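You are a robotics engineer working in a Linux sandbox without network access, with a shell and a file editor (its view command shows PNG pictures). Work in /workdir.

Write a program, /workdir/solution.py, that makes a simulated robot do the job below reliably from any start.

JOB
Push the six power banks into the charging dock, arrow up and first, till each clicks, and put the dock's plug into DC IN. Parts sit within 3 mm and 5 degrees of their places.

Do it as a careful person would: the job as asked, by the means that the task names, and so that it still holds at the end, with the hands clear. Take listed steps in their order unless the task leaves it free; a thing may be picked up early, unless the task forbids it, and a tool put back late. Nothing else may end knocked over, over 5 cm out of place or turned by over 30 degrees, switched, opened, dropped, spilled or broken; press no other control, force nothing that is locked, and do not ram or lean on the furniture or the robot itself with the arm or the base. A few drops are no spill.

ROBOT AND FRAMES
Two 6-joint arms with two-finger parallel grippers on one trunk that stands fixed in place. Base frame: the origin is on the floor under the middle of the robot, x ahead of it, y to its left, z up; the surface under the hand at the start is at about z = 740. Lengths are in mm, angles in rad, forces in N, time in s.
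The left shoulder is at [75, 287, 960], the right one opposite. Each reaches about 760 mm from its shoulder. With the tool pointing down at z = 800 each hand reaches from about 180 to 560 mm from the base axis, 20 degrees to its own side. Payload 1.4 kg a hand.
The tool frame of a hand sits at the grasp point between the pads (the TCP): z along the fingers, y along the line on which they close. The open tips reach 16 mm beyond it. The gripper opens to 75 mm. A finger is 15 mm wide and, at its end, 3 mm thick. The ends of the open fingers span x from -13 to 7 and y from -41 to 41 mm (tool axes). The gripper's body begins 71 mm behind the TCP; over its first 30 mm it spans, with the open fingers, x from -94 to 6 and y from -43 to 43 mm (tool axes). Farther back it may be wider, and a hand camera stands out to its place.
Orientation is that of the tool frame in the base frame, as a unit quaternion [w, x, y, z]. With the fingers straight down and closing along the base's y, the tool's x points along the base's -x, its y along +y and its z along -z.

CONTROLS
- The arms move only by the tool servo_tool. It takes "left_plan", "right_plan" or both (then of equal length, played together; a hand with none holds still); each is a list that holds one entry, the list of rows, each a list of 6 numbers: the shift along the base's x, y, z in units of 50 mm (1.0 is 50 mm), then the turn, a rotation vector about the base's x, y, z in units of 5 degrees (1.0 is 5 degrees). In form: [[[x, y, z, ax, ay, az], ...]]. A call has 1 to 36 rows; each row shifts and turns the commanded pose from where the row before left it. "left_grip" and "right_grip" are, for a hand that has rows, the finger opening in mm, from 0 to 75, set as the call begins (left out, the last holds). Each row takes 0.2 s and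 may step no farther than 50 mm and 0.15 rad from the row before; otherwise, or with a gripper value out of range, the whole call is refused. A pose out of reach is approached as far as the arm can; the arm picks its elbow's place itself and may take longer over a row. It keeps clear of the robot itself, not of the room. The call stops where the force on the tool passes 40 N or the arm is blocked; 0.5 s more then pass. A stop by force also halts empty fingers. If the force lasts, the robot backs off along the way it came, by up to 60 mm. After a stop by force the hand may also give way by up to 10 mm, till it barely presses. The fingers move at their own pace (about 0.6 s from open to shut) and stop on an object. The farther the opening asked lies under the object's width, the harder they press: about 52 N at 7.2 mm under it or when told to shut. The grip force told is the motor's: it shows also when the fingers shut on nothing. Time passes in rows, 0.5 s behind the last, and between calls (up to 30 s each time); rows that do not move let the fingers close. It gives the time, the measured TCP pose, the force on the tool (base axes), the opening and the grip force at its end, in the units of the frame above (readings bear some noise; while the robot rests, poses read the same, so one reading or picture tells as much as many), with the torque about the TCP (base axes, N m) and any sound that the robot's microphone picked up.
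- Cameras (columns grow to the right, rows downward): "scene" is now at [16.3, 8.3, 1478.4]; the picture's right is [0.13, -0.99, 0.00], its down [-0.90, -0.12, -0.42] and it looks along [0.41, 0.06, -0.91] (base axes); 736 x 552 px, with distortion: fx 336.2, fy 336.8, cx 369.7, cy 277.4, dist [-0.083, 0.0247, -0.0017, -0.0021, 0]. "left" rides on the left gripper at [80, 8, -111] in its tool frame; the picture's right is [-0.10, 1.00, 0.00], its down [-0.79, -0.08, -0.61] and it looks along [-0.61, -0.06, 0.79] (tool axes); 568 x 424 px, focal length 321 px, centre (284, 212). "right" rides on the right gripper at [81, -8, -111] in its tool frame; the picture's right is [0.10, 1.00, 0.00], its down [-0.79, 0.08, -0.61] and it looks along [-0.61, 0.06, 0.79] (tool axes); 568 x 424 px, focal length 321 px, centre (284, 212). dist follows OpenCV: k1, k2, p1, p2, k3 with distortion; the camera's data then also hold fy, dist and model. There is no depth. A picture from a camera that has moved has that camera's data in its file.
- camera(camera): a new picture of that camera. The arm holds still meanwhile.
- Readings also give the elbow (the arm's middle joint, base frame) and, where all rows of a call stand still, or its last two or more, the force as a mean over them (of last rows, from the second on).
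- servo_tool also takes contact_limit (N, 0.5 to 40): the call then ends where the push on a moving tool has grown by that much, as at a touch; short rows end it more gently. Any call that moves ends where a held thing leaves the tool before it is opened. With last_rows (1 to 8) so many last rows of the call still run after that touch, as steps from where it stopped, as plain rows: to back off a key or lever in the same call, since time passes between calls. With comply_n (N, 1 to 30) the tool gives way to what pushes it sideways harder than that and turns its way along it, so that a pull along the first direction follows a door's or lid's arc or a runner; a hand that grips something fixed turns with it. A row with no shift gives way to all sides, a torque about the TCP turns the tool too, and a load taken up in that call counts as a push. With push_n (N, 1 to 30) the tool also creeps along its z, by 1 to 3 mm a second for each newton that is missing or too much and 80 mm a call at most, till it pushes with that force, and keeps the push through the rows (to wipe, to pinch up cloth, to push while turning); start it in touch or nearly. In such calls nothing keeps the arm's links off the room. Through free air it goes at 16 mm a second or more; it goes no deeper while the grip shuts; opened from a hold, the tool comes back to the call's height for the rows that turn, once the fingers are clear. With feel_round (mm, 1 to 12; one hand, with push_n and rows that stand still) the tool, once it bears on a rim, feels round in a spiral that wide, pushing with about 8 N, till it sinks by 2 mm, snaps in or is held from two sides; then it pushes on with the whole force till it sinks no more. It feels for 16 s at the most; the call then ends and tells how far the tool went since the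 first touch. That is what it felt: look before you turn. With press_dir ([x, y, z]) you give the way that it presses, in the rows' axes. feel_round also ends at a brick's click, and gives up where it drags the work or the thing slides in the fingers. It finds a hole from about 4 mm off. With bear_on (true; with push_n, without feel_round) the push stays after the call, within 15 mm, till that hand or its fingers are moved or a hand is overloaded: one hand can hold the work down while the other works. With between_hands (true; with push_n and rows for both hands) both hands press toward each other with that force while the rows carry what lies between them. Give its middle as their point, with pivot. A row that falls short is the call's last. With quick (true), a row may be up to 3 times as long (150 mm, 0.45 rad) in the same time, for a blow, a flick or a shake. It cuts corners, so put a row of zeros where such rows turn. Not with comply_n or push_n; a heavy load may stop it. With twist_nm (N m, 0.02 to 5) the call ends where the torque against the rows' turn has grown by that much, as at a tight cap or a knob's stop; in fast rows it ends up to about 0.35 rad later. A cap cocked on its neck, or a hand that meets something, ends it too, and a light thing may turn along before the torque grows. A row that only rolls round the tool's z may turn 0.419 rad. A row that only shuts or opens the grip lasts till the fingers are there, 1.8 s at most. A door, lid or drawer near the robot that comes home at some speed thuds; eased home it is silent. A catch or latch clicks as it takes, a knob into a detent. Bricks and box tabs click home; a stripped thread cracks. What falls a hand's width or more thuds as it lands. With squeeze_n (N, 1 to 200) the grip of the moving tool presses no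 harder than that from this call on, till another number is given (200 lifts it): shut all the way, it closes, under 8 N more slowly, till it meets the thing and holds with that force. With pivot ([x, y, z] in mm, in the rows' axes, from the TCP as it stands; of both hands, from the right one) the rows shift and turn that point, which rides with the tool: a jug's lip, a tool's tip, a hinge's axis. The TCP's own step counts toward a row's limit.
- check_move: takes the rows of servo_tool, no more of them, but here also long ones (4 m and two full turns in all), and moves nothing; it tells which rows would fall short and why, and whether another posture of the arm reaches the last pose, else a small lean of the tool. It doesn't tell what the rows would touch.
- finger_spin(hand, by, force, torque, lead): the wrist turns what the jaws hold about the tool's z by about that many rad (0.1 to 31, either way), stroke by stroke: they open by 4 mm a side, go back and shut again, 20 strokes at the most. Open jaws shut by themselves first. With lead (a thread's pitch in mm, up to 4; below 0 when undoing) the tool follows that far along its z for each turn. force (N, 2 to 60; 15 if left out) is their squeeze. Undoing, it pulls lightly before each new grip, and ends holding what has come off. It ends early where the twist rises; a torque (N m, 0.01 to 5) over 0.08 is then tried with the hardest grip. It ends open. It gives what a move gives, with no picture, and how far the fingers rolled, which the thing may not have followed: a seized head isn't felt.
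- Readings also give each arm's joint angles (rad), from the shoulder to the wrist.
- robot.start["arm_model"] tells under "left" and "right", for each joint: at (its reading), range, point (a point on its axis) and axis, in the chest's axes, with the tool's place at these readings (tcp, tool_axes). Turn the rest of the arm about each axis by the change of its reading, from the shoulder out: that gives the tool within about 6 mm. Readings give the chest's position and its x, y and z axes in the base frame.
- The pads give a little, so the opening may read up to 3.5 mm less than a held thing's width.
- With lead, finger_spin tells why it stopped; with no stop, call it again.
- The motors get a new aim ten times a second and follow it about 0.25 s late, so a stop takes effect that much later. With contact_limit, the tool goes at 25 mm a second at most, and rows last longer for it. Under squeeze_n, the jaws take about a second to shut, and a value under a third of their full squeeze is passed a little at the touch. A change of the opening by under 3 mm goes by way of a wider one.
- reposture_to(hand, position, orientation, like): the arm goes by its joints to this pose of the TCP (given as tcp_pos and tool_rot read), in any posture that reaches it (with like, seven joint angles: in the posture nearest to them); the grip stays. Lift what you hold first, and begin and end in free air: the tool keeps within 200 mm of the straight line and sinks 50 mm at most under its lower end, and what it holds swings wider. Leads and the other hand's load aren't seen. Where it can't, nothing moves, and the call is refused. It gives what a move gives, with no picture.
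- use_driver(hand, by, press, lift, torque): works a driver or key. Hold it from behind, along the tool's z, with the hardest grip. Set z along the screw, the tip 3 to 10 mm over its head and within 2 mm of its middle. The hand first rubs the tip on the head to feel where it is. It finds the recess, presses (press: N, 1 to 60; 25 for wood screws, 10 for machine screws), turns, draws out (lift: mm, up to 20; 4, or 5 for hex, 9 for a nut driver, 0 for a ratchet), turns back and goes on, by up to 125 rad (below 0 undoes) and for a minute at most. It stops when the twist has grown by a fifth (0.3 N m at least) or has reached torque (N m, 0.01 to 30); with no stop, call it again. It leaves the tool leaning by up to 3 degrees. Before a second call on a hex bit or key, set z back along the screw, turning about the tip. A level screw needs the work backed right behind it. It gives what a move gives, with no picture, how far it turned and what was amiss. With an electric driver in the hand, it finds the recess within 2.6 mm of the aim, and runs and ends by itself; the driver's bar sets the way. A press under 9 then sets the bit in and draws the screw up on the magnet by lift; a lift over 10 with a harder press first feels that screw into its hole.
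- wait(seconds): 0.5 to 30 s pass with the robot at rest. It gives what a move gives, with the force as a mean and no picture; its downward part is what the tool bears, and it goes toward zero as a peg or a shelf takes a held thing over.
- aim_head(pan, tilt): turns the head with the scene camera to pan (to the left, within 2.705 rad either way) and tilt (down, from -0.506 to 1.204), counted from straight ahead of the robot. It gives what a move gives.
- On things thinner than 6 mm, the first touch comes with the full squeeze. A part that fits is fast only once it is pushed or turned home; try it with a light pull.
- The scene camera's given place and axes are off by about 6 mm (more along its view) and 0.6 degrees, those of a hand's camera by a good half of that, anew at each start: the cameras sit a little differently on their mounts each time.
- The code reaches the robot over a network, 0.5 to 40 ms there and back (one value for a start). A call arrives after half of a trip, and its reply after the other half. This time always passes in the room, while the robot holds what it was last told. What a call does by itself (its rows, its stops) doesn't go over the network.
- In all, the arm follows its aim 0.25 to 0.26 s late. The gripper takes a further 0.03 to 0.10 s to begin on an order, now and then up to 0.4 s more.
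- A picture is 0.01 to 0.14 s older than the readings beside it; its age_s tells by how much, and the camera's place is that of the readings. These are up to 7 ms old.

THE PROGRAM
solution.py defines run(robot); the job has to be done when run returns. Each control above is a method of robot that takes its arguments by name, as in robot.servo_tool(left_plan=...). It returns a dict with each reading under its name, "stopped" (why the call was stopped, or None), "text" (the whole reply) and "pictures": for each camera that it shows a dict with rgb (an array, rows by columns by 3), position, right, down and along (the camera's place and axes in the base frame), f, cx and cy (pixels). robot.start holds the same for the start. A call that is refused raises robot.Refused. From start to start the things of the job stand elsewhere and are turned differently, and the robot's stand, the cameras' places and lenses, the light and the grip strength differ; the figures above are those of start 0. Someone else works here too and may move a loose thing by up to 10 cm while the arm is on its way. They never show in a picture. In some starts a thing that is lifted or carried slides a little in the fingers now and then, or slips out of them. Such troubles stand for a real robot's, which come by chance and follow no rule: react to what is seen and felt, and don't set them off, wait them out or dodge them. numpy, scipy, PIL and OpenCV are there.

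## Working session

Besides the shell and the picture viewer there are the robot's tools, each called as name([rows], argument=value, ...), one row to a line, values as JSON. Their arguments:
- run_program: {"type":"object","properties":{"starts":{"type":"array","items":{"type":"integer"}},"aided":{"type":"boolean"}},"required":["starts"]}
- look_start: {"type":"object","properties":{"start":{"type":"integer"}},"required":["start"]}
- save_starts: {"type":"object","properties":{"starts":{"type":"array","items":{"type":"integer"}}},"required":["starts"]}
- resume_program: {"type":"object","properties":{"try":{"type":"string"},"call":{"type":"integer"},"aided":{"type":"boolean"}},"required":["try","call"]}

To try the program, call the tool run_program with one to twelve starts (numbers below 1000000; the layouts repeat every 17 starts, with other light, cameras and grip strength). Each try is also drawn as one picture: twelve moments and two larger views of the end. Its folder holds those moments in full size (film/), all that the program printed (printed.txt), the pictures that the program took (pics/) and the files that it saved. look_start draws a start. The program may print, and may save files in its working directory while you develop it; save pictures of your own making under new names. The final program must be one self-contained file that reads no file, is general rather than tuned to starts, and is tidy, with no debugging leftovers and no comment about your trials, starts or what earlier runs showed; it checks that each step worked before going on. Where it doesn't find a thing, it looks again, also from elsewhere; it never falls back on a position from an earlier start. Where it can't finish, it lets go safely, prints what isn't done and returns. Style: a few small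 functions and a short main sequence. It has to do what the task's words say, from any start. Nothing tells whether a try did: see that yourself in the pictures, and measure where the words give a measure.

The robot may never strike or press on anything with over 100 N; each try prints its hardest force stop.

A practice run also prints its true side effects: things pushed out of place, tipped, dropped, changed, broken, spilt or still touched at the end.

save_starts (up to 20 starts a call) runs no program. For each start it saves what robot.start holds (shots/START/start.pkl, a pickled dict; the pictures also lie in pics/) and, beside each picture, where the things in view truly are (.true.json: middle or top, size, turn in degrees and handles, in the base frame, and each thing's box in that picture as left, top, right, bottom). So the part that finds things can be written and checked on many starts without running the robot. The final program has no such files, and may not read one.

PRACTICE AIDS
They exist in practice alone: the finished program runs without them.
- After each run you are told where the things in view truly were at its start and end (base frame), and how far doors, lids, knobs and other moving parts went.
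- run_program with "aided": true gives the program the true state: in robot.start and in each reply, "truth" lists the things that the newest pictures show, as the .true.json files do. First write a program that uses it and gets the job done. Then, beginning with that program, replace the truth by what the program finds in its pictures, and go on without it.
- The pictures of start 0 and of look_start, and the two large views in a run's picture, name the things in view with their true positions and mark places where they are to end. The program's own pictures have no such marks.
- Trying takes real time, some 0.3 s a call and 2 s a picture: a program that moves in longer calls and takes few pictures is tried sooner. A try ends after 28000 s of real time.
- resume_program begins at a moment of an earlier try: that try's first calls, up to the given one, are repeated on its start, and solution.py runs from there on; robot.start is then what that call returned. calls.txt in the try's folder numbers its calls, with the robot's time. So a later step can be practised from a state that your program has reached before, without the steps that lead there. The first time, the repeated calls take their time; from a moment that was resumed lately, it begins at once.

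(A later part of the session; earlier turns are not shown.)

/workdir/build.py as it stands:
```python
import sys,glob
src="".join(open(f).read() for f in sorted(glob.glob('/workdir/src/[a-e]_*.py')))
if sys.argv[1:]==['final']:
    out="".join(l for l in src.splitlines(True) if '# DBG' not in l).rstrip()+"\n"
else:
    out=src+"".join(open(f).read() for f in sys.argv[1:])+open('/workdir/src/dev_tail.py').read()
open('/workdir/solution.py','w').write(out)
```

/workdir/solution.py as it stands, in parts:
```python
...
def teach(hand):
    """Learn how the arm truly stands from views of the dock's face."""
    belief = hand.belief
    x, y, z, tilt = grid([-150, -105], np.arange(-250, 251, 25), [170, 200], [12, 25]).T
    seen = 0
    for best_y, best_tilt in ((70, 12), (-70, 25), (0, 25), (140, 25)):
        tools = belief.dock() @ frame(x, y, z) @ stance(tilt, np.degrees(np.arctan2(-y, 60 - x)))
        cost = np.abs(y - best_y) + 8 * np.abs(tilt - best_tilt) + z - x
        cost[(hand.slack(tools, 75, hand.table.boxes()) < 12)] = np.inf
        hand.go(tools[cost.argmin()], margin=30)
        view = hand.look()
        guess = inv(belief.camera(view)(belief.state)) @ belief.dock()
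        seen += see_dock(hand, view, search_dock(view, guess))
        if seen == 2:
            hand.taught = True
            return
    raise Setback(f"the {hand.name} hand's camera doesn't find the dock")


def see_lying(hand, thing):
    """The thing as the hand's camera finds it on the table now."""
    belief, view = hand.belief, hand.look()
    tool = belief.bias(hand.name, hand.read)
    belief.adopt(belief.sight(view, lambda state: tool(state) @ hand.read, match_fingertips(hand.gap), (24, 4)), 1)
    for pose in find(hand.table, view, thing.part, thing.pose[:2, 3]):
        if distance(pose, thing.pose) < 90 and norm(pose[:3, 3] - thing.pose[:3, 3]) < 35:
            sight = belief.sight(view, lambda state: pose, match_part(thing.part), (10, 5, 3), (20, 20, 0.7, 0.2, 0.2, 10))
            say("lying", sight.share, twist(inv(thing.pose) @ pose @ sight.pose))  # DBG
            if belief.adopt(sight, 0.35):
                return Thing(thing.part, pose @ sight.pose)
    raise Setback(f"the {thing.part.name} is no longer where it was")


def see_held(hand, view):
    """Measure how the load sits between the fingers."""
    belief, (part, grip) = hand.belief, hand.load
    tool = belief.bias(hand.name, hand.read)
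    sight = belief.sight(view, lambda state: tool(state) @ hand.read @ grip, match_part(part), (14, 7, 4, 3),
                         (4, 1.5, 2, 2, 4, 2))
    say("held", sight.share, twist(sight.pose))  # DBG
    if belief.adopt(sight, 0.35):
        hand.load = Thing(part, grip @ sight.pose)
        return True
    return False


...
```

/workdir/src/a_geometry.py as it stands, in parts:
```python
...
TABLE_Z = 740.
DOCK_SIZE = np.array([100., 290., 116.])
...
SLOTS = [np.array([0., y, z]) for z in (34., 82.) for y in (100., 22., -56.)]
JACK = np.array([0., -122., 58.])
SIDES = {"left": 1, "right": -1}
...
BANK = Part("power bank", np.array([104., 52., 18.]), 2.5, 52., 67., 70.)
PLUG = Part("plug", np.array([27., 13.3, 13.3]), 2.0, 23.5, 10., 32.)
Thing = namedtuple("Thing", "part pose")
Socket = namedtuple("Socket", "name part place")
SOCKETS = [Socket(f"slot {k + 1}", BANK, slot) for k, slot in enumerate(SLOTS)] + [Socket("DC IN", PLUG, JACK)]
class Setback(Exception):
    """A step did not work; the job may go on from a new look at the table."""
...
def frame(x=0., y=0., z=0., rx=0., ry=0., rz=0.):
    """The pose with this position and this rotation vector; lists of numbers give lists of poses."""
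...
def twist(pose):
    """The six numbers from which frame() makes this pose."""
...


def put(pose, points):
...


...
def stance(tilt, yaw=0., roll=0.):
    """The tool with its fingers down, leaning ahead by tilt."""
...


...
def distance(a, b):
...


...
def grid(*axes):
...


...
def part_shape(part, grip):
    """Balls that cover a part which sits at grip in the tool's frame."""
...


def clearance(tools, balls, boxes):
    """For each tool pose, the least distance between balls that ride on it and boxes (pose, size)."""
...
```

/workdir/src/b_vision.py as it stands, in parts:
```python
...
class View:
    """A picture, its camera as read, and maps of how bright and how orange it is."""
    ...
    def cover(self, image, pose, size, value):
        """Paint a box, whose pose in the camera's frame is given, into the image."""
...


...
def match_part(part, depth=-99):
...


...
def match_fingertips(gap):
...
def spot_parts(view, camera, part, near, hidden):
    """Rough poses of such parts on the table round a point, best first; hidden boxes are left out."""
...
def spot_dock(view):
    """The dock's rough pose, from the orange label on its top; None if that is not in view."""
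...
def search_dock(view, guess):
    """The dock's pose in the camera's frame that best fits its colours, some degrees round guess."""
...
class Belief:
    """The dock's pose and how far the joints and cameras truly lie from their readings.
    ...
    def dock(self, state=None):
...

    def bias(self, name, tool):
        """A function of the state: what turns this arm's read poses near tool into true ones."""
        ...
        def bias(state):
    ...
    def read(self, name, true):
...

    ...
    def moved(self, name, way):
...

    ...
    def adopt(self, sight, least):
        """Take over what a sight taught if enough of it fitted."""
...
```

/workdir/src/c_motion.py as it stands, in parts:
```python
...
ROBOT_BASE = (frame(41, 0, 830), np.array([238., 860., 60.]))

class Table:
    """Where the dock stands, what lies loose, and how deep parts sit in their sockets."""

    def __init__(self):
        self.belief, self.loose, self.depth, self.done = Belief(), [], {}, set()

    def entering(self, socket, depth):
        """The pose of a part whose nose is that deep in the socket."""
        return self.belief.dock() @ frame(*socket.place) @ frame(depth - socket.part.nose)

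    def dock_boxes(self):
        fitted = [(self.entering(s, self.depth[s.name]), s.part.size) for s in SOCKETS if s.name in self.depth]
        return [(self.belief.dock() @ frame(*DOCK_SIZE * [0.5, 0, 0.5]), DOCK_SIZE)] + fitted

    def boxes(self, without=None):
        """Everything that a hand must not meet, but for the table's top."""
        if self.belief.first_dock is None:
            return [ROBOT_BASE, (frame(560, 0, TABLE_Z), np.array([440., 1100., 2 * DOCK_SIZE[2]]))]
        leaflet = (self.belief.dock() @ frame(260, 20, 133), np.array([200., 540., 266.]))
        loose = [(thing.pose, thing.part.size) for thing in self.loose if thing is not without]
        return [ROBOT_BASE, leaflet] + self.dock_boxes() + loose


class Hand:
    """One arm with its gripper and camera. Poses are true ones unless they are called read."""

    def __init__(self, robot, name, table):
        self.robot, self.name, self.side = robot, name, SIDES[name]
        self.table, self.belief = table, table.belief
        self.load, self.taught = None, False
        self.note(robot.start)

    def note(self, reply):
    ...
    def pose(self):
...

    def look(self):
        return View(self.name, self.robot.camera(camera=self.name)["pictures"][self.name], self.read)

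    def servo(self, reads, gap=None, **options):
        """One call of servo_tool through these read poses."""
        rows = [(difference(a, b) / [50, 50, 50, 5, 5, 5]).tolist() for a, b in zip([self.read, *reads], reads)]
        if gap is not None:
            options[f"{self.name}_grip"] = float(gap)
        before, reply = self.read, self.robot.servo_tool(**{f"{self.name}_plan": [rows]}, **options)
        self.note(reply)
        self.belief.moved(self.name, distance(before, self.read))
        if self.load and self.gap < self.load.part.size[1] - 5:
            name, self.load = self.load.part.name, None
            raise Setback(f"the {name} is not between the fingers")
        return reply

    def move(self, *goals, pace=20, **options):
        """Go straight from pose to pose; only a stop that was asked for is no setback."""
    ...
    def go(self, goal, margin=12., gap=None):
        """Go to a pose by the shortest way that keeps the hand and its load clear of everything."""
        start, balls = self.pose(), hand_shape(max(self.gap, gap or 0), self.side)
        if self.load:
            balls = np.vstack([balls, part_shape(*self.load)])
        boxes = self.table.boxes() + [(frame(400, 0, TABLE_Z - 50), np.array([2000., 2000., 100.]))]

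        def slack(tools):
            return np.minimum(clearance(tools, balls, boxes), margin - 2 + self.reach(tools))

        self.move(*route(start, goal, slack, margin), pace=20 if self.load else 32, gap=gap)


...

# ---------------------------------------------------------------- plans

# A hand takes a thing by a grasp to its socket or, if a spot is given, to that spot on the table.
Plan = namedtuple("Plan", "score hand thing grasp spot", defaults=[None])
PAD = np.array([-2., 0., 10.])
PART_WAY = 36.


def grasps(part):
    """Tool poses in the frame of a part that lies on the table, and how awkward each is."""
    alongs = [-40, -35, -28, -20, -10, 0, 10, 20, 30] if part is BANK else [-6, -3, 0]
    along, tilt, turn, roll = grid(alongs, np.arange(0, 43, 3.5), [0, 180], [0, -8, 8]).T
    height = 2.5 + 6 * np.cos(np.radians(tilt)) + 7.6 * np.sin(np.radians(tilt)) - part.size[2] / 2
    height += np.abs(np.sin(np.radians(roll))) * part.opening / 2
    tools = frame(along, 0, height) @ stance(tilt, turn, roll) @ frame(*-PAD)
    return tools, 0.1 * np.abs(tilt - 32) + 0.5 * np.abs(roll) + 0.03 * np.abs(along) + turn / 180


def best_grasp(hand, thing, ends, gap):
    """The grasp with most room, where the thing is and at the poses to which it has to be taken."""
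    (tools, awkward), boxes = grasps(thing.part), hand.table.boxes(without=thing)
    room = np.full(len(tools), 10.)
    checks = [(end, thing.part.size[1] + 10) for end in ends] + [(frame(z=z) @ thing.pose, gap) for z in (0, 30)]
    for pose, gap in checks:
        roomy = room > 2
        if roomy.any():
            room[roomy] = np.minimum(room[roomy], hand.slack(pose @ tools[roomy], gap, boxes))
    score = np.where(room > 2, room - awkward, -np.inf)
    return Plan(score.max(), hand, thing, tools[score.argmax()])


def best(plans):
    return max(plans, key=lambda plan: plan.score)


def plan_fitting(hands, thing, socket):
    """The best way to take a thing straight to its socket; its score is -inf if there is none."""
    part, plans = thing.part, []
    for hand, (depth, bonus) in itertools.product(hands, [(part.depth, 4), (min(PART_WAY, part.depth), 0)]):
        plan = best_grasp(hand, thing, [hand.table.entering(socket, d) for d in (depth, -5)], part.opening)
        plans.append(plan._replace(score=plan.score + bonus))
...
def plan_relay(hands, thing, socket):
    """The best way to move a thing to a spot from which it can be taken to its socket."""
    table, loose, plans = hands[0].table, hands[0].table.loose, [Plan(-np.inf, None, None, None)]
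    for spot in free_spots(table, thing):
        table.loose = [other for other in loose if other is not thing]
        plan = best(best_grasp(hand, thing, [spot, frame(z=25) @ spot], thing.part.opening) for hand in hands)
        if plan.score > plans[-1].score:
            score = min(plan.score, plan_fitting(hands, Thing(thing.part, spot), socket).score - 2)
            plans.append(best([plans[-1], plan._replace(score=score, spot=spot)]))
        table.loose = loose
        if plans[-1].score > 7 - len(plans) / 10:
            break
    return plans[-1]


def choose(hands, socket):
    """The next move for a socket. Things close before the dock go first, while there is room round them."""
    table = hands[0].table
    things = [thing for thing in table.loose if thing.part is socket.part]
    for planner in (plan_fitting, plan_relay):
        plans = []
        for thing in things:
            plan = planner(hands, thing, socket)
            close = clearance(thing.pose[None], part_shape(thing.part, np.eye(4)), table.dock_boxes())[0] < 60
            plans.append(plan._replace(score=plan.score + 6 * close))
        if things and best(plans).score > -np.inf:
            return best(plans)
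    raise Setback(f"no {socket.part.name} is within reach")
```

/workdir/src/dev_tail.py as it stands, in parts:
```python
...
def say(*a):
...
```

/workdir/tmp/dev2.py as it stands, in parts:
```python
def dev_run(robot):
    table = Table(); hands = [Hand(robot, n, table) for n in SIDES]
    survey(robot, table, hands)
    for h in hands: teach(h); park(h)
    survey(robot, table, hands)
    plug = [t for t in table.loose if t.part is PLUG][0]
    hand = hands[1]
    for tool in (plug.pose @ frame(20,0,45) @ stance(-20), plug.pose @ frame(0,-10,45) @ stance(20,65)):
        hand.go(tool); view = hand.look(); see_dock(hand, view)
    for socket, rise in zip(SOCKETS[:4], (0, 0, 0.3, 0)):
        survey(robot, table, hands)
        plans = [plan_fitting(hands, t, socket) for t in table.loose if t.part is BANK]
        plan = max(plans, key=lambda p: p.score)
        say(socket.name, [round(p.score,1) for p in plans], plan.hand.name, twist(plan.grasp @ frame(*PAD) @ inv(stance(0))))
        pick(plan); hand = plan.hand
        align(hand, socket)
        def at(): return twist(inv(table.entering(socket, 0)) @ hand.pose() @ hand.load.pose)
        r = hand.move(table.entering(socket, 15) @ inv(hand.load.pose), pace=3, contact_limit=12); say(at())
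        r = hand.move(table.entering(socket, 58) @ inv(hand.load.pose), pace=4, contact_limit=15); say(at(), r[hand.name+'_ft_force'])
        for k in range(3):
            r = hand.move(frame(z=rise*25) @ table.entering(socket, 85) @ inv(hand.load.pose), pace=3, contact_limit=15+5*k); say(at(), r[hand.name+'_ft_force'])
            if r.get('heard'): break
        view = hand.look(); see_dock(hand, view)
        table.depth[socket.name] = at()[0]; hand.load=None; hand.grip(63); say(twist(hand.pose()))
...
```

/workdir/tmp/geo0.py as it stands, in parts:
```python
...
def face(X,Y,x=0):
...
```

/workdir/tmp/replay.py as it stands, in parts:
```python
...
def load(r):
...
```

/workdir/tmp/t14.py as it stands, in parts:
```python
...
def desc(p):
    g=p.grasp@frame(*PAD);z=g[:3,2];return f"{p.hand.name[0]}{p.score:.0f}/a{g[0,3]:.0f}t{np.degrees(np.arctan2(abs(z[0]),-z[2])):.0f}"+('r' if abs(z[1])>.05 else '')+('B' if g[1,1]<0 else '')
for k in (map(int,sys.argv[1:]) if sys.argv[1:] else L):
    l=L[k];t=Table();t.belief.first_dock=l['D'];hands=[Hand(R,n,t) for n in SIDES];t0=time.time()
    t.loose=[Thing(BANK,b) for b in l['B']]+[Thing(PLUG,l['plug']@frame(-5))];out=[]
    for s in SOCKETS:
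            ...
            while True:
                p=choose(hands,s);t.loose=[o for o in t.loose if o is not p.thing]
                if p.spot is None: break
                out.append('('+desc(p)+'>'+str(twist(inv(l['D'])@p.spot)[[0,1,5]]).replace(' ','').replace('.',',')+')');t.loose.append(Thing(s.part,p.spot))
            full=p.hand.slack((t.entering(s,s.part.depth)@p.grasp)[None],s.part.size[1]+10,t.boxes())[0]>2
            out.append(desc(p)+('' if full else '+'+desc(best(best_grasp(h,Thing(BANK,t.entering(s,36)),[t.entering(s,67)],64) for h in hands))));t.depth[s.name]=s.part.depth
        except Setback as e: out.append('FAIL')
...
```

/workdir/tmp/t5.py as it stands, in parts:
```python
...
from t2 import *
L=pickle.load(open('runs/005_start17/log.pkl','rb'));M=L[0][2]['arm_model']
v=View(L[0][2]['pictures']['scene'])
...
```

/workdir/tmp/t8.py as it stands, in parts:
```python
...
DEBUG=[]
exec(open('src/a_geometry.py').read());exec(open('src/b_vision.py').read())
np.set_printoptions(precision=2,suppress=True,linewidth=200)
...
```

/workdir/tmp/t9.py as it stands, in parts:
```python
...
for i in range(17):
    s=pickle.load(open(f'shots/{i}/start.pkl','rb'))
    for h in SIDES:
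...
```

```bash
cd /workdir && python - <<'E'
s=open('src/c_motion.py').read()
i=s.index('def choose(hands, socket):')
s=s[:i]+'''def choose(hands, socket):
    """The next move for a socket. Things close to the dock go first, while there is room round them."""
    table, plans = hands[0].table, [NO_PLAN]
    things, balls = [t for t in table.loose if t.part is socket.part], part_shape(socket.part, np.eye(4))
    close = [clearance(thing.pose[None], balls, table.dock_boxes())[0] < 60 for thing in things]
    for wanted, planner in itertools.product((True, False), (plan_fitting, plan_relay)):
        plans += [planner(hands, thing, socket) for thing, near in zip(things, close) if near == wanted]
        if best(plans).score > 4:
            break
    if best(plans) is NO_PLAN:
        raise Setback(f"no {socket.part.name} is within reach")
    return best(plans)


'''
s=s.replace('''PAD = np.array([-2., 0., 10.])
''','''NO_PLAN = Plan(-np.inf, None, None, None)
PAD = np.array([-2., 0., 10.])
''')
s=s.replace('[Plan(-np.inf, None, None, None)]\n    for spot','[NO_PLAN]\n    for spot')
s=s.replace("checks = [(end, thing.part.size[1] + 10) for end in ends] + [(frame(z=z) @ thing.pose, gap) for z in (0, 30)]","checks = [(frame(z=z) @ thing.pose, gap) for z in (0, 30)] + [(end, thing.part.size[1] + 10) for end in ends]")
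s=s.replace("Thing(thing.part, spot), socket).score - 2)","Thing(thing.part, spot), socket).score - 4)")
s=s.replace("if plans[-1].score > 7 - len(plans) / 10:","if plans[-1].score > 7 - len(plans) / 5:")
open('src/c_motion.py','w').write(s)
E
(python tmp/t14.py 0 1 2 3 4 5 6 7 > tmp/o1.txt & python tmp/t14.py 8 9 10 11 12 13 14 15 16 > tmp/o2.txt; wait); cat tmp/o1.txt tmp/o2.txt | sed 's/+l8.a-35t42/+/g;s/+l9.a-40t32/+/g'
```

```text
0 86s l7/a-10t35+ l7/a-10t35+l8/a-40t38 l7/a-10t35+l8/a-40t38 r6/a-40t0+ (l0/a30t35rB>[-90,175,50,]) l13/a-40t32 FAIL r13/a-6t38
1 124s l12/a-35t42 l8/a-10t38+ l12/a-35t42 l9/a-10t28+ l7/a-28t7+ (l2/a-40t18rB>[-130,-105,-0,]) l13/a-40t32 l5/a-6t42r
2 20s l8/a-35t42r l12/a-35t42 r12/a-35t42 r13/a-40t32 r11/a-40t24 r9/a-10t38+r9/a-40t32 r13/a-6t38
3 66s r7/a-10t35+ l7/a-10t35+ l7/a-10t35+ l12/a-40t28 (l7/a30t42>[-90,175,50,]) r13/a-40t32 (l2/a30t0r>[-90,175,50,]) r13/a-40t32 r13/a-6t38
4 27s l9/a-20t35+ l5/a-20t39r+ r12/a-35t42 l13/a-40t32 r13/a-40t32 (l5/a30t24>[-130,175,25,]) r9/a-10t28+r9/a-40t32 r13/a-6t38
5 130s l7/a-10t35+ (r3/a0t35r>[-90,35,-50,]) l7/a-10t35+ (l3/a-40t42>[-90,-175,-50,]) r7/a-10t35+r8/a-35t42 l5/a-35t32r (l6/a-10t7B>[-90,175,50,]) r13/a-40t32 (l6/a30t0>[-90,175,50,]) r13/a-40t32 r13/a-6t38
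6 14s l12/a-40t38 r12/a-35t42 l12/a-35t42 l13/a-40t32 l13/a-40t32 r12/a-40t24 r13/a-6t38
7 49s (l5/a10t32>[-210,105,-50,]) r12/a-35t42 l12/a-35t42 r12/a-40t38 l13/a-40t32 l13/a-40t32 r9/a-10t28+r9/a-40t32 r13/a-6t38
8 50s l7/a-10t35+ r7/a-10t35+ l6/a-10t38+ l6/a-40t35r l12/a-40t32 (r-1/a30t0r>[-90,-175,-25,]) r7/a-28t7+ r13/a-6t38
9 23s r7/a-10t35+ l7/a-10t35+ l7/a-10t35+ l12/a-40t24 l5/a-10t28r+ (r2/a30t0r>[-90,175,50,]) r13/a-40t32 r13/a-6t38
10 11s l12/a-35t42 r12/a-35t42 l12/a-35t42 l13/a-40t32 l10/a-40t21 l6/a-35t4+ r13/a-6t38
11 30s l12/a-35t42 r12/a-35t42 l12/a-35t42 l13/a-40t32 l13/a-40t32 (r5/a30t18>[-130,175,25,]) r9/a-10t28+r9/a-40t32 r13/a-6t38
12 55s r12/a-35t42 l12/a-35t42 l12/a-35t42 l13/a-40t32 (l5/a30t24>[-130,70,25,]) r9/a-10t28+ (r5/a30t35>[-90,175,-0,]) r12/a-40t24 r13/a-6t38
13 16s l12/a-35t42 l12/a-35t42 l12/a-35t42 l13/a-40t32 l13/a-40t32 r13/a-40t32 r13/a-6t38
14 17s r12/a-35t42 l12/a-35t42 l12/a-35t42 l12/a-35t32 l10/a-10t32+ l9/a-10t35+r9/a-40t32 r13/a-6t38
15 12s r12/a-40t38 l12/a-35t42 l9/a-28t32+ l9/a-10t24+ l13/a-40t32 l13/a-40t32 r13/a-6t38
16 15s l12/a-35t42 r12/a-35t42 l12/a-35t42 l13/a-40t32 l13/a-40t32 (l9/a20t32>[-130,175,0,]) l13/a-40t32 r13/a-6t38
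```

```bash
cd /workdir && python - <<'E'
s=open('src/c_motion.py').read()
i=s.index('# ---------------------------------------------------------------- plans')
s=s[:i]+'''# ---------------------------------------------------------------- plans

# Tool poses in a part's frame: as the fingers come down, and once they have squeezed it straight.
Grasp = namedtuple("Grasp", "taking holding awkward")
# A hand takes a thing to its socket or, if a spot is given, to that spot on the table.
Plan = namedtuple("Plan", "score hand thing grasp spot", defaults=[None] * 4)
PAD = np.array([-2., 0., 10.])
PART_WAY = 36.


def all_grasps(part, alongs):
    along, tilt, turn, roll = grid(alongs, np.arange(0, 43, 3.5), [0, 180], [0, -8, 8]).T
    height = 2.5 + 6 * np.cos(np.radians(tilt)) + 7.6 * np.sin(np.radians(tilt)) - part.size[2] / 2
    rise = np.abs(np.sin(np.radians(roll))) * part.opening / 2
    return Grasp(frame(along, 0, height + rise) @ stance(tilt, turn, roll) @ frame(*-PAD),
                 frame(along, 0, height + rise / 4) @ stance(tilt, turn) @ frame(*-PAD),
                 0.1 * np.abs(tilt - 32) + 0.4 * np.abs(roll) + 0.03 * np.abs(along) + turn / 180)


GRASPS = {BANK.name: all_grasps(BANK, [-40, -35, -28, -20, -10, 0, 10, 20, 30]),
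          PLUG.name: all_grasps(PLUG, [-6, -3, 0])}


def room_at(hand, thing, poses, gap=None, room=10.):
    """For each grasp, the least room of the hand with the thing at these poses; gap is given when taking it."""
    grasps, boxes = GRASPS[thing.part.name], hand.table.boxes(without=thing)
    room, tools = room + 0 * grasps.awkward, grasps.taking if gap else grasps.holding
    for pose in poses:
        roomy = room > 2.5
        if roomy.any():
            slack = hand.slack(pose @ tools[roomy], gap or thing.part.size[1] + 10, boxes)
            room[roomy] = np.minimum(room[roomy], slack)
    return np.where(room > 2.5, room, -np.inf)


def room_on_table(hand, thing, pose, room=10.):
    return room_at(hand, thing, [pose, frame(z=28) @ pose], thing.part.opening, room)


def rooms_at_socket(hands, thing, socket):
    """Hands with their room for each grasp, going all the way in (which earns a bonus) or part of it."""
    return [(hand, room_at(hand, thing, [hand.table.entering(socket, d) for d in (depth, -5)]), bonus)
            for hand in hands for depth, bonus in ((thing.part.depth, 3), (min(PART_WAY, thing.part.depth), 0))]


def best_grasp(hand, thing, room):
    grasps = GRASPS[thing.part.name]
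    k = (room - grasps.awkward).argmax()
    return Plan(room[k] - grasps.awkward[k], hand, thing, Grasp(*(column[k] for column in grasps)))


def best(plans):
    return max([Plan(-np.inf), *plans], key=lambda plan: plan.score)


def plan_fitting(thing, pose, rooms):
    """The best way to take a thing from a pose on the table straight to its socket."""
    return best(best_grasp(hand, thing, room_on_table(hand, thing, pose, room) + bonus) for hand, room, bonus in rooms)


def free_spots(table, thing):
    """Free places for a thing on the table before the dock, the nearest and straightest first."""
    x, y, turn = grid([-90, -130, -170, -210], np.arange(-175, 211, 35), [0, -25, 25, -50, 50]).T
    spots = table.belief.dock() @ frame(x, y, thing.part.size[2] / 2, rz=turn)
    free = clearance(spots, part_shape(thing.part, np.eye(4)), table.boxes(without=thing)) > 22
    cost = norm(spots[:, :3, 3] - thing.pose[:3, 3], axis=1) + 3 * np.abs(turn)
    return [spots[k] for k in cost.argsort() if free[k] and spots[k, 0, 3] > 280]


def plan_relay(hands, thing, rooms):
    """The best way to move a thing to a spot from which it can be taken to its socket."""
    takers, found = [(hand, room_on_table(hand, thing, thing.pose)) for hand in hands], Plan(-np.inf)
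    for spot in free_spots(hands[0].table, thing):
        plan = best(best_grasp(hand, thing, room_at(hand, thing, [spot, frame(z=25) @ spot], room=room))
                    for hand, room in takers)
        if plan.score > found.score + 1:
            score = min(plan.score, plan_fitting(thing, spot, rooms).score - 3, 6)
            found = best([found, plan._replace(score=score, spot=spot)])
        if found.score > 5:
            break
    return found


def choose(hands, socket):
    """The next move for a socket. Banks close to the dock go first, while there is room round them."""
    table, balls = hands[0].table, part_shape(socket.part, np.eye(4))

    def apart(thing):
        return clearance(thing.pose[None], balls, table.dock_boxes()[:1])[0]

    things = sorted((thing for thing in table.loose if thing.part is socket.part), key=apart)
    if not things:
        raise Setback(f"no {socket.part.name} is in sight")
    rooms, plan = rooms_at_socket(hands, things[0], socket), Plan(-np.inf)
    for group, enough in [([thing], 0) for thing in things if apart(thing) < 75] + [(things, 4)]:
        plan = best([plan] + [plan_fitting(thing, thing.pose, rooms) for thing in group])
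        if plan.score < enough:
            plan = best([plan] + [plan_relay(hands, thing, rooms) for thing in group])
        if plan.score >= enough:
            break
    if plan.hand is None:
        raise Setback(f"no {socket.part.name} is within reach")
    return plan


'''
open('src/c_motion.py','w').write(s)
s=open('tmp/t14.py').read()
s=s.replace("g=p.grasp@frame","g=p.grasp.taking@frame").replace("@p.grasp)[None]","@p.grasp.holding)[None]")
s=s.replace("'+'+desc(best(best_grasp(h,Thing(BANK,t.entering(s,36)),[t.entering(s,67)],64) for h in hands))","'+'")
open('tmp/t14.py','w').write(s)
E
(python tmp/t14.py 0 1 2 3 4 5 6 7 > tmp/o1.txt & python tmp/t14.py 8 9 10 11 12 13 14 15 16 > tmp/o2.txt; wait); cat tmp/o1.txt tmp/o2.txt
```

```text
0 10s l5/a-10t35r+ l7/a-10t35+ l7/a-10t35+ l12/a-40t32 r6/a-40t0+ (l-1/a30t32rB>[-90,175,50,]) l12/a-40t32 r12/a-6t38
1 8s (l3/a-40t18rB>[-130,-35,-0,]) l11/a-35t42 l8/a-10t38+ l11/a-35t42 l12/a-40t32 l9/a-10t28+ l7/a-28t7+ l5/a-6t42r
2 7s l8/a-40t39r r11/a-35t42 r10/a-40t38 l12/a-40t32 r10/a-40t24 r9/a-10t38+ r12/a-6t38
3 12s (l4/a20t32>[-90,175,-50,]) l7/a-10t35+ r7/a-10t35+ l7/a-10t35+ l12/a-40t32 l12/a-40t32 (l3/a30t0r>[-90,210,25,]) r8/a-10t21+ r12/a-6t38
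4 7s l8/a-40t39r l9/a-20t35+ r11/a-35t42 r12/a-40t32 l12/a-40t32 (l6/a-10t4>[-90,210,0,]) r11/a-40t24 r12/a-6t38
5 10s l0/a-10t35r+ l7/a-10t35+ r5/a-10t35r+ r4/a-20t14r+ (l6/a-10t7B>[-90,175,50,]) r12/a-40t32 (l6/a30t0>[-90,210,50,]) r12/a-40t32 r12/a-6t38
6 6s l11/a-40t38 l11/a-35t42 r11/a-35t42 l12/a-40t32 l12/a-40t32 r11/a-40t24 r12/a-6t38
7 5s l3/a0t42r+ r11/a-35t42 r9/a-40t35 l12/a-40t32 l12/a-40t32 l8/a-35t42+ r12/a-6t38
8 13s (l4/a-35t39r>[-90,-175,-50,]) l7/a-10t35+ (l4/a-35t35>[-90,-105,-50,]) l7/a-10t35+ r5/a-10t35r+ l12/a-40t32 l11/a-40t24 (l-1/a0t0r>[-90,210,-0,]) r5/a-35t4+ r12/a-6t38
9 8s r7/a-10t35+ l7/a-10t35+ l7/a-10t35+ l11/a-40t24 l6/a-10t28r+ (l2/a30t0r>[-90,210,25,]) r8/a-10t21+ r12/a-6t38
10 7s r11/a-40t38 l11/a-35t42 l11/a-35t42 l12/a-40t32 l10/a-10t32+ l6/a-35t4+ r12/a-6t38
11 13s l11/a-35t42 r11/a-35t42 l11/a-35t42 l12/a-40t32 l12/a-40t32 (r6/a30t18>[-130,175,25,]) r9/a-10t28+ r12/a-6t38
12 16s l11/a-40t38 r11/a-35t42 l11/a-35t42 l12/a-40t32 (r6/a30t32>[-90,210,-0,]) r11/a-40t24 (l6/a30t28>[-90,210,-0,]) r11/a-40t24 r12/a-6t38
13 5s l11/a-35t42 l11/a-35t42 l11/a-35t42 r12/a-40t32 l12/a-40t32 l10/a-40t42 r12/a-6t38
14 5s l11/a-40t38 l11/a-40t38 r11/a-35t42 l12/a-40t32 l10/a-10t32+ l9/a-10t35+ r12/a-6t38
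15 5s r11/a-40t38 l6/a-40t42r l9/a-28t32+ l12/a-40t32 l12/a-40t32 l12/a-40t32 r12/a-6t38
16 6s r11/a-35t42 l11/a-35t42 l11/a-35t42 l12/a-40t32 l12/a-40t32 (l6/a20t32>[-170,210,0,]) l9/a-10t24+ r12/a-6t38
```

```bash
cd /workdir && python - <<'E'
import pickle
d=pickle.load(open('shots/6/start.pkl','rb'));print([k for k in d if k not in('text','pictures','arm_model')]); print({k:v for k,v in d.items() if 'head' in k})
for i in range(17):
    d=pickle.load(open(f'shots/{i}/start.pkl','rb'));print([v for k,v in d.items() if 'head' in k],end='')
s=open('src/a_geometry.py').read()
s=s.replace('Thing = namedtuple("Thing", "part pose")','Thing = namedtuple("Thing", "part pose socket", defaults=[None])')
open('src/a_geometry.py','w').write(s)
s=open('src/c_motion.py').read()
i=s.index('class Table:');j=s.index('class Hand:')
s=s[:i]+'''class Table:
    """Where the dock stands, which parts lie loose or stick in sockets, and which sockets are done."""

    def __init__(self):
        self.belief, self.things, self.done = Belief(), [], set()

    def entering(self, socket, depth, state=None):
        """The pose of a part whose nose is that deep in the socket."""
        return self.belief.dock(state) @ frame(*socket.place) @ frame(depth - socket.part.nose)

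    def loose(self, part):
        return [thing for thing in self.things if thing.part is part and thing.socket is None]

    def fitted(self, socket):
        return next((thing for thing in self.things if thing.socket is socket), None)

    def replace(self, old, new=None):
        self.things = [thing for thing in self.things if thing is not old] + [new] * (new is not None)

    def dock_box(self):
        return self.belief.dock() @ frame(*DOCK_SIZE * [0.5, 0, 0.5]), DOCK_SIZE

    def boxes(self, without=None):
        """Everything that a hand must not meet, but for the table's top."""
        if self.belief.first_dock is None:
            return [ROBOT_BASE, (frame(560, 0, TABLE_Z), np.array([440., 1100., 2 * DOCK_SIZE[2]]))]
        leaflet = (self.belief.dock() @ frame(260, 20, 133), np.array([200., 540., 266.]))
        parts = [(thing.pose, thing.part.size) for thing in self.things if thing is not without]
        return [ROBOT_BASE, leaflet, self.dock_box()] + parts


'''+s[j:]
s=s.replace("table.dock_boxes()[:1]","[table.dock_box()]").replace("sorted((thing for thing in table.loose if thing.part is socket.part), key=apart)","sorted(table.loose(socket.part), key=apart)")
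s=s.replace('''        self.load, self.taught = None, False
''','''        self.load, self.taught, self.clicked = None, False, False
''')
s=s.replace('''        self.belief.moved(self.name, distance(before, self.read))
''','''        self.belief.moved(self.name, distance(before, self.read))
        self.clicked |= "snap" in str(reply.get("heard"))
''')
s=s.replace('''            name, self.load = self.load.part.name, None
            raise''','''            name, self.load = self.load.part.name, None
            raise''')
s=s.replace("part_shape(*self.load)","part_shape(self.load.part, self.load.pose)")
s=s.replace('''    def look(self):
        return View''','''    def carrying(self, pose):
        """The tool's pose that brings the load to pose."""
        return pose @ inv(self.load.pose)

    def look(self):
        return View''')
open('src/c_motion.py','w').write(s)
s=open('tmp/t14.py').read()
s=s.replace("t.loose=[Thing","t.things=[Thing").replace("t.loose=[o for o in t.loose if o is not p.thing]","t.replace(p.thing)").replace("t.loose.append","t.things.append").replace("t.depth[s.name]=s.part.depth","t.things.append(Thing(s.part,t.entering(s,s.part.depth),s))")
open('tmp/t14.py','w').write(s)
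E
cat > src/d_job.py <<'E'
# ---------------------------------------------------------------- looking

def park(hand):
    hand.go(frame(170, 520 * hand.side, 1020) @ stance(0, 40 * hand.side), margin=12 if hand.taught else 30, gap=75)


def find(table, view, part, near):
    """The loose parts of this kind that a view shows on the table, best first."""
    camera = table.belief.camera(view)(table.belief.state)
    fitted = [(thing.pose, thing.part.size) for thing in table.things if thing.socket]
    poses = spot_parts(view, camera, part, near, [table.dock_box(), ROBOT_BASE] + fitted)
    return [pose for pose in poses if part is BANK or put(inv(table.belief.dock()), pose[:3, 3])[0] < 150]


def overviews(robot, hands):
    """Views of the table: the head's first, then, for as long as more are asked for, some from elsewhere."""
    def head():
        return View("scene", robot.camera(camera="scene")["pictures"]["scene"])

    yield head()
    for pan, tilt in ((0.5, 1.1), (-0.4, 1.1), (0.1, 0.85), (0.1, 1.2)):
        robot.aim_head(pan=pan, tilt=tilt)
        view = head()
        robot.aim_head(pan=robot.start["head pan, tilt"][0], tilt=robot.start["head pan, tilt"][1])
        yield view
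    for hand in hands:
        if hand.taught:
            hand.go(frame(330, 230 * hand.side, 990) @ stance(-10, -20 * hand.side))
            view = hand.look()
            park(hand)
            yield view


def note_loose(table, view, part, count):
    """Add the parts that a view shows to those that are known, up to count."""
    belief = table.belief
    for pose in find(table, view, part, (400, 50) if part is BANK else put(belief.dock(), JACK)):
        known = table.loose(part)
        if len(known) < count and all(norm((pose - thing.pose)[:3, 3]) > 35 for thing in known):
            sight = belief.sight(view, lambda state: pose, match_part(part), (3, 2), (10, 10, 0.5, 0.1, 0.1, 6))
            if sight.share > 0.3:
                table.things.append(Thing(part, pose @ sight.pose))


def survey(robot, table, hands, part):
    """With the arms out of the way, find the dock and the loose parts; look again if some of one kind are missing."""
    for hand in hands:
        park(hand)
    belief, table.things = table.belief, [thing for thing in table.things if thing.socket]
    counts = {kind.name: sum(s.part is kind and not table.fitted(s) for s in SOCKETS) for kind in (BANK, PLUG)}
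    for view in overviews(robot, hands):
        if belief.first_dock is None:
            belief.first_dock = spot_dock(view)
            if belief.first_dock is None:
                continue
            belief.adopt(belief.sight(view, belief.dock, match_label, (6, 3)), 0.4)
        for kind in (BANK, PLUG):
            note_loose(table, view, kind, counts[kind.name])
        say("survey", counts, [twist(t.pose)[[0, 1, 5]].round().astype(int).tolist() for t in table.things if not t.socket])  # DBG
        if len(table.loose(part)) == counts[part.name]:
            return
    if belief.first_dock is None:
        raise Setback("the dock is not in sight")


def see_dock(hand, view, hint=None):
    """Refine the belief from the marks on the dock's face, then blank its strips, which look like a bank's edge."""
    belief = hand.belief
    seen = belief.adopt(belief.sight(view, belief.dock, match_face, (7, 4, 3), hint=hint), 0.15 if hand.taught else 0.25)
    dock = inv(belief.camera(view)(belief.state)) @ belief.dock()
    for slot in SLOTS:
        view.cover(view.chroma, dock @ frame(*slot + [0, 0, 13.9]), np.array([1., 42., 3.5]), np.nan)
    return seen


def teach(hand):
    """Learn how the arm truly stands from views of the dock's face."""
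    belief = hand.belief
    x, y, z, tilt = grid([-150, -105], np.arange(-250, 251, 25), [170, 200], [12, 25]).T
    seen = 0
    for best_y, best_tilt in ((70, 12), (-70, 25), (0, 25), (140, 25)):
        tools = belief.dock() @ frame(x, y, z) @ stance(tilt, np.degrees(np.arctan2(-y, 60 - x)))
        cost = np.abs(y - best_y) + 8 * np.abs(tilt - best_tilt) + z - x
        cost[(hand.slack(tools, 75, hand.table.boxes()) < 12)] = np.inf
        hand.go(tools[cost.argmin()], margin=30)
        view = hand.look()
        guess = inv(belief.camera(view)(belief.state)) @ belief.dock()
        seen += see_dock(hand, view, search_dock(view, guess))
        if seen == 2:
            hand.taught = True
            return park(hand)
    raise Setback(f"the {hand.name} hand's camera doesn't find the dock")


def see_lying(hand, view, thing):
    """The thing as the hand's camera finds it on the table now."""
    belief = hand.belief
    for pose in find(hand.table, view, thing.part, thing.pose[:2, 3]):
        if distance(pose, thing.pose) < 70 and norm((pose - thing.pose)[:3, 3]) < 30:
            sight = belief.sight(view, lambda state: pose, match_part(thing.part), (10, 5, 3), (20, 20, 0.7, 0.2, 0.2, 10))
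            say("lying", sight.share, twist(inv(thing.pose) @ pose @ sight.pose))  # DBG
            if belief.adopt(sight, 0.35):
                return Thing(thing.part, pose @ sight.pose)
    raise Setback(f"the {thing.part.name} is no longer where it was")


def see_fitted(hand, view, thing):
    """The bank as the hand's camera finds it in its slot now."""
    table, (part, _, socket) = hand.table, thing

    def sight_at(depth):
        return depth, hand.belief.sight(view, lambda state: table.entering(socket, depth, state), match_part(part, depth),
                                        (10, 5, 3), (6, 0.4, 1, 0.3, 1.2, 0.4))

    depth, sight = max(map(sight_at, (25, 35, 45, 55, 65)), key=lambda pair: pair[1].share)
    say("fitted", sight.share, depth + twist(sight.pose)[0], twist(sight.pose))  # DBG
    if hand.belief.adopt(sight, 0.35):
        return Thing(part, table.entering(socket, depth) @ sight.pose, socket)
    table.replace(thing)
    raise Setback(f"there is no {part.name} in {socket.name}")


def see_held(hand, view):
    """Measure how the load sits between the fingers."""
    belief, (part, grip, _) = hand.belief, hand.load
    tool = belief.bias(hand.name, hand.read)
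    sight = belief.sight(view, lambda state: tool(state) @ hand.read @ grip, match_part(part), (14, 7, 4, 3),
                         (4, 1.5, 2, 2, 4, 2))
    say("held", sight.share, twist(sight.pose))  # DBG
    if belief.adopt(sight, 0.35):
        hand.load = Thing(part, grip @ sight.pose)
        return True
    return False


# ---------------------------------------------------------------- steps

def take(plan):
    """Close the fingers on a thing, looking at it on the way down."""
    _, hand, thing, grasp, _ = plan
    table, belief, part = hand.table, hand.belief, thing.part
    for height in (70, 28):
        above = frame(z=height) @ thing.pose @ grasp.taking
        if height == 28 or hand.slack(above[None], 75, table.boxes())[0] > 4:
            hand.go(above, gap=part.opening)
            view, tool = hand.look(), belief.bias(hand.name, hand.read)
            belief.adopt(belief.sight(view, lambda state: tool(state) @ hand.read, match_fingertips(hand.gap), (24, 4)), 1)
            see_dock(hand, view)
            old, thing = thing, (see_fitted if thing.socket else see_lying)(hand, view, thing)
            table.replace(old, thing)
    goal = thing.pose @ grasp.taking
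    if hand.slack(goal[None], part.opening, table.boxes(without=thing))[0] < 0:
        raise Setback(f"there is no room for the hand at the {part.name}")
    hand.move(frame(z=22) @ goal)
    hand.move(goal, pace=5, contact_limit=14)
    say("down", twist(inv(goal) @ hand.pose()))  # DBG
    if (hand.pose() - goal)[2, 3] > 4:
        raise Setback(f"the fingers don't get down round the {part.name}")
    grip = inv(grasp.holding) @ inv(inv(goal) @ hand.pose())
    hand.grip(0)
    say("gap", hand.gap)  # DBG
    if abs(hand.gap - part.size[1]) > 3.5:
        hand.grip(part.opening)
        raise Setback(f"the fingers don't hold the {part.name} squarely")
    table.replace(thing)
    hand.load, hand.clicked = Thing(part, inv(grasp.holding)), False


def lift(hand):
    hand.move(frame(z=28) @ hand.pose(), pace=8)
    see_held(hand, hand.look())


def release(hand, socket=None):
    """Open the fingers and draw them back from the load, which stays in a socket or on the table."""
    part, grip, _ = hand.load
    hand.table.things.append(Thing(part, hand.pose() @ grip, socket))
    hand.load = None
    hand.grip(part.size[1] + 13)
    hand.move(frame(z=18) @ hand.pose() @ frame(z=-18), pace=10)


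def put_down(hand, spot):
    hand.go(hand.carrying(frame(z=22) @ spot))
    see_held(hand, hand.look())
    hand.move(hand.carrying(frame(z=12) @ spot), hand.carrying(frame(z=-1.5) @ spot), pace=5, contact_limit=10)
    release(hand)


def nose(hand, socket):
    """Where the load's nose is, and how it is turned, counted from the socket's mouth."""
    reach = socket.part.nose
    return twist(inv(hand.table.entering(socket, reach)) @ hand.pose() @ hand.load.pose @ frame(reach))


def slide(hand, socket, *depths, rise=0., **options):
    """Move the load along the socket's axis."""
    reply = hand.move(*(hand.carrying(frame(z=rise) @ hand.table.entering(socket, d)) for d in depths), **options)
    say("slide", depths, nose(hand, socket), reply[hand.name + "_ft_force"])  # DBG
    return reply


def align(hand, socket):
    """Bring the load's nose close before the socket's mouth."""
    hand.go(hand.carrying(hand.table.entering(socket, -15)))
    for _ in range(5):
        view = hand.look()
        seen = see_dock(hand, view), socket.part is PLUG or see_held(hand, view)
        off = nose(hand, socket)
        say("align", seen, off)  # DBG
        if off[0] > -8 and np.abs(off[1:3] - (0, 0.5)).max() < 1.3 and np.abs(off[3:]).max() < 1.5:
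            return
        slide(hand, socket, -14, -4, rise=0.7, pace=5)


def enter(hand, socket):
    """Get the bank's nose into the slot."""
    for _ in range(3):
        align(hand, socket)
        for rise in (0.7, 2):
            slide(hand, socket, 16, rise=rise, pace=3, contact_limit=12)
            if nose(hand, socket)[0] > 9:
                return
        slide(hand, socket, -12, pace=5)
    raise Setback(f"the {socket.part.name} doesn't go into {socket.name}")


def push(hand, socket):
    """Push the bank in till it clicks, or as far as there is room for the hand."""
    table, depths = hand.table, np.arange(20, BANK.depth + 1)
    room = hand.slack(hand.carrying(table.entering(socket, depths)), hand.gap + 10, table.boxes())
    if room[-1] < 1.5:
        slide(hand, socket, depths[room > 3].max(initial=PART_WAY - 4), pace=4, contact_limit=15)
        return
    slide(hand, socket, BANK.depth - 9, pace=5, contact_limit=15)
    for force, rise in ((15, 0), (20, 5), (25, 8)):
        if not hand.clicked:
            slide(hand, socket, BANK.depth + 20, rise=rise, pace=3, contact_limit=force)


def plug_in(hand, socket):
    align(hand, socket)
    slide(hand, socket, 22, rise=0.5, pace=2, contact_limit=12)
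    hand.look()  # DBG
    if not hand.clicked:
        axis = hand.belief.dock()[:3, 0]
        reply = hand.servo([hand.read] * 3, push_n=15, feel_round=4, press_dir=axis.tolist())
        say("feel", nose(hand, socket), reply["text"][:400])  # DBG
        hand.look()  # DBG


def advance(robot, table, hands, socket):
    """One move toward a filled socket: bring a part within reach, put it in, or push it home."""
    thing = table.fitted(socket)
    if thing:
        seated = table.entering(socket, socket.part.depth)
        plan = best(best_grasp(hand, thing, room_on_table(hand, thing, thing.pose, room_at(hand, thing, [seated])))
                    for hand in hands)
        if plan.hand is None:
            raise Setback(f"no hand has room at {socket.name}")
        for hand in hands:
            if hand is not plan.hand:
                park(hand)
    else:
        survey(robot, table, hands, socket.part)
        plan = choose(hands, socket)
    hand = plan.hand
    say("PLAN", socket.name, hand.name, plan.score, twist(plan.thing.pose)[[0, 1, 5]], "grasp", twist(plan.grasp.taking @ frame(*PAD) @ inv(stance(0))), plan.spot is not None and twist(plan.spot))  # DBG
    take(plan)
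    if not thing:
        lift(hand)
        if plan.spot is not None:
            return put_down(hand, plan.spot)
    if socket.part is PLUG:
        plug_in(hand, socket)
        hand.clicked = True
    else:
        if not thing:
            enter(hand, socket)
        push(hand, socket)
    release(hand, socket)
    if hand.clicked:
        table.done.add(socket.name)


def recover(hand, socket):
    """After a setback, leave a load in its socket or on a free spot, and draw the hand clear."""
    if not hand.load:
        return hand.move(frame(z=25 * (hand.pose()[2, 3] < 880)) @ hand.pose(), pace=8)
    off = nose(hand, socket)
    if norm(off[1:3]) < 20 and off[0] > -10:
        if off[0] > 30:
            return release(hand, socket)
        slide(hand, socket, -15, pace=5)
    spots = free_spots(hand.table, Thing(hand.load.part, hand.pose() @ hand.load.pose))
    roomy = hand.slack(hand.carrying(np.array(spots)), hand.gap + 13, hand.table.boxes()) > 4
    put_down(hand, spots[roomy.argmax()])


def run(robot):
    table = Table()
    hands = [Hand(robot, name, table) for name in SIDES]
    survey(robot, table, hands, BANK)
    for hand in hands:
        teach(hand)
    for socket in SOCKETS:
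        for _ in range(7):
            if socket.name not in table.done:
                try:
                    advance(robot, table, hands, socket)
                except Setback as setback:
                    say("SETBACK", setback)  # DBG
                    print(f"{socket.name}: {setback}")
                    for hand in hands:
                        recover(hand, socket)
    for hand in hands:
        park(hand)
    robot.camera(camera="scene")  # DBG
    print(sorted(table.done))
E
python build.py; python tmp/t14.py 6
```

```text
['stopped', 'time', 'left_tcp_pos', 'left_tool_rot', 'left_ft_force', 'left_moment', 'left_finger_gap', 'left_gripper_force', 'left_joint angles', 'left_elbow', 'right_tcp_pos', 'right_tool_rot', 'right_ft_force', 'right_moment', 'right_finger_gap', 'right_gripper_force', 'right_joint angles', 'right_elbow', 'chest position', 'chest axes', 'head pan, tilt']
{'head pan, tilt': [0.136, 1.028]}
[[0.133, 1.14]][[0.511, 1.033]][[-0.024, 0.932]][[-0.068, 1.14]][[-0.033, 1.093]][[-0.15, 1.129]][[0.136, 1.028]][[0.169, 0.838]][[0.164, 1.114]][[-0.11, 1.145]][[0.084, 1.087]][[-0.234, 1.121]][[0.086, 0.97]][[0.227, 0.929]][[0.15, 1.04]][[-0.066, 0.969]][[0.056, 1.044]]6 5s l11/a-40t38 l11/a-35t42 r11/a-35t42 l12/a-40t32 l12/a-40t32 r11/a-40t24 r12/a-6t38
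```

run_program(starts=[6,13])

```text
start 6: the program ran to its end; ended at 418 s after 247 calls; force stops 0; side effects: none; picture: runs/012_start6/film.png
truly, at the start (base frame, mm): rental power bank middle [569.0, 288.0, 749.0], turned -101.0 degrees; rental power bank middle [534.0, 412.0, 749.0], turned -107.0 degrees; rental power bank middle [330.0, 241.0, 749.0], turned -55.0 degrees; rental power bank middle [382.0, 375.0, 749.0], turned -90.0 degrees; rental power bank middle [375.0, 95.0, 749.0], turned -24.0 degrees; rental power bank middle [392.0, -78.0, 749.0], turned -157.0 degrees; dock plug middle [466.0, -215.0, 747.0], turned -92.0 degrees
truly, at the end (base frame, mm): rental power bank middle [521.0, 150.0, 774.0], turned -90.0 degrees; rental power bank middle [521.0, 72.0, 822.0], turned -90.0 degrees; rental power bank middle [521.0, -6.0, 822.0], turned -90.0 degrees; rental power bank middle [521.0, 150.0, 822.0], turned -90.0 degrees; rental power bank middle [521.0, -6.0, 774.0], turned -90.0 degrees; rental power bank middle [521.0, 72.0, 774.0], turned -90.0 degrees; dock plug middle [476.0, -62.0, 747.0], turned -74.0 degrees
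slot 5: the power bank doesn't go into slot 5
['DC IN', 'slot 1', 'slot 2', 'slot 3', 'slot 4', 'slot 5', 'slot 6']

start 13: the program ran to its end; ended at 332 s after 181 calls; force stops 0; side effects: none; picture: runs/012_start13/film.png
truly, at the start (base frame, mm): rental power bank middle [575.0, 204.0, 749.0], turned -107.0 degrees; rental power bank middle [550.0, 306.0, 749.0], turned -96.0 degrees; rental power bank middle [382.0, 141.0, 749.0], turned -40.0 degrees; rental power bank middle [377.0, 293.0, 749.0], turned -122.0 degrees; rental power bank middle [355.0, -8.0, 749.0], turned -10.0 degrees; rental power bank middle [460.0, -140.0, 749.0], turned -148.0 degrees; dock plug middle [534.0, -272.0, 747.0], turned -90.0 degrees; dock cord middle [569.0, -391.0, 743.0]
truly, at the end (base frame, mm): rental power bank middle [571.0, 50.0, 774.0], turned -90.0 degrees; rental power bank middle [571.0, -28.0, 822.0], turned -90.0 degrees; rental power bank middle [571.0, -106.0, 774.0], turned -90.0 degrees; rental power bank middle [571.0, -106.0, 822.0], turned -90.0 degrees; rental power bank middle [571.0, 50.0, 822.0], turned -90.0 degrees; rental power bank middle [571.0, -28.0, 774.0], turned -90.0 degrees; dock plug middle [533.0, -164.0, 747.0], turned -75.0 degrees
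slot 1: the power bank is no longer where it was
['DC IN', 'slot 1', 'slot 2', 'slot 3', 'slot 4', 'slot 5', 'slot 6']
```

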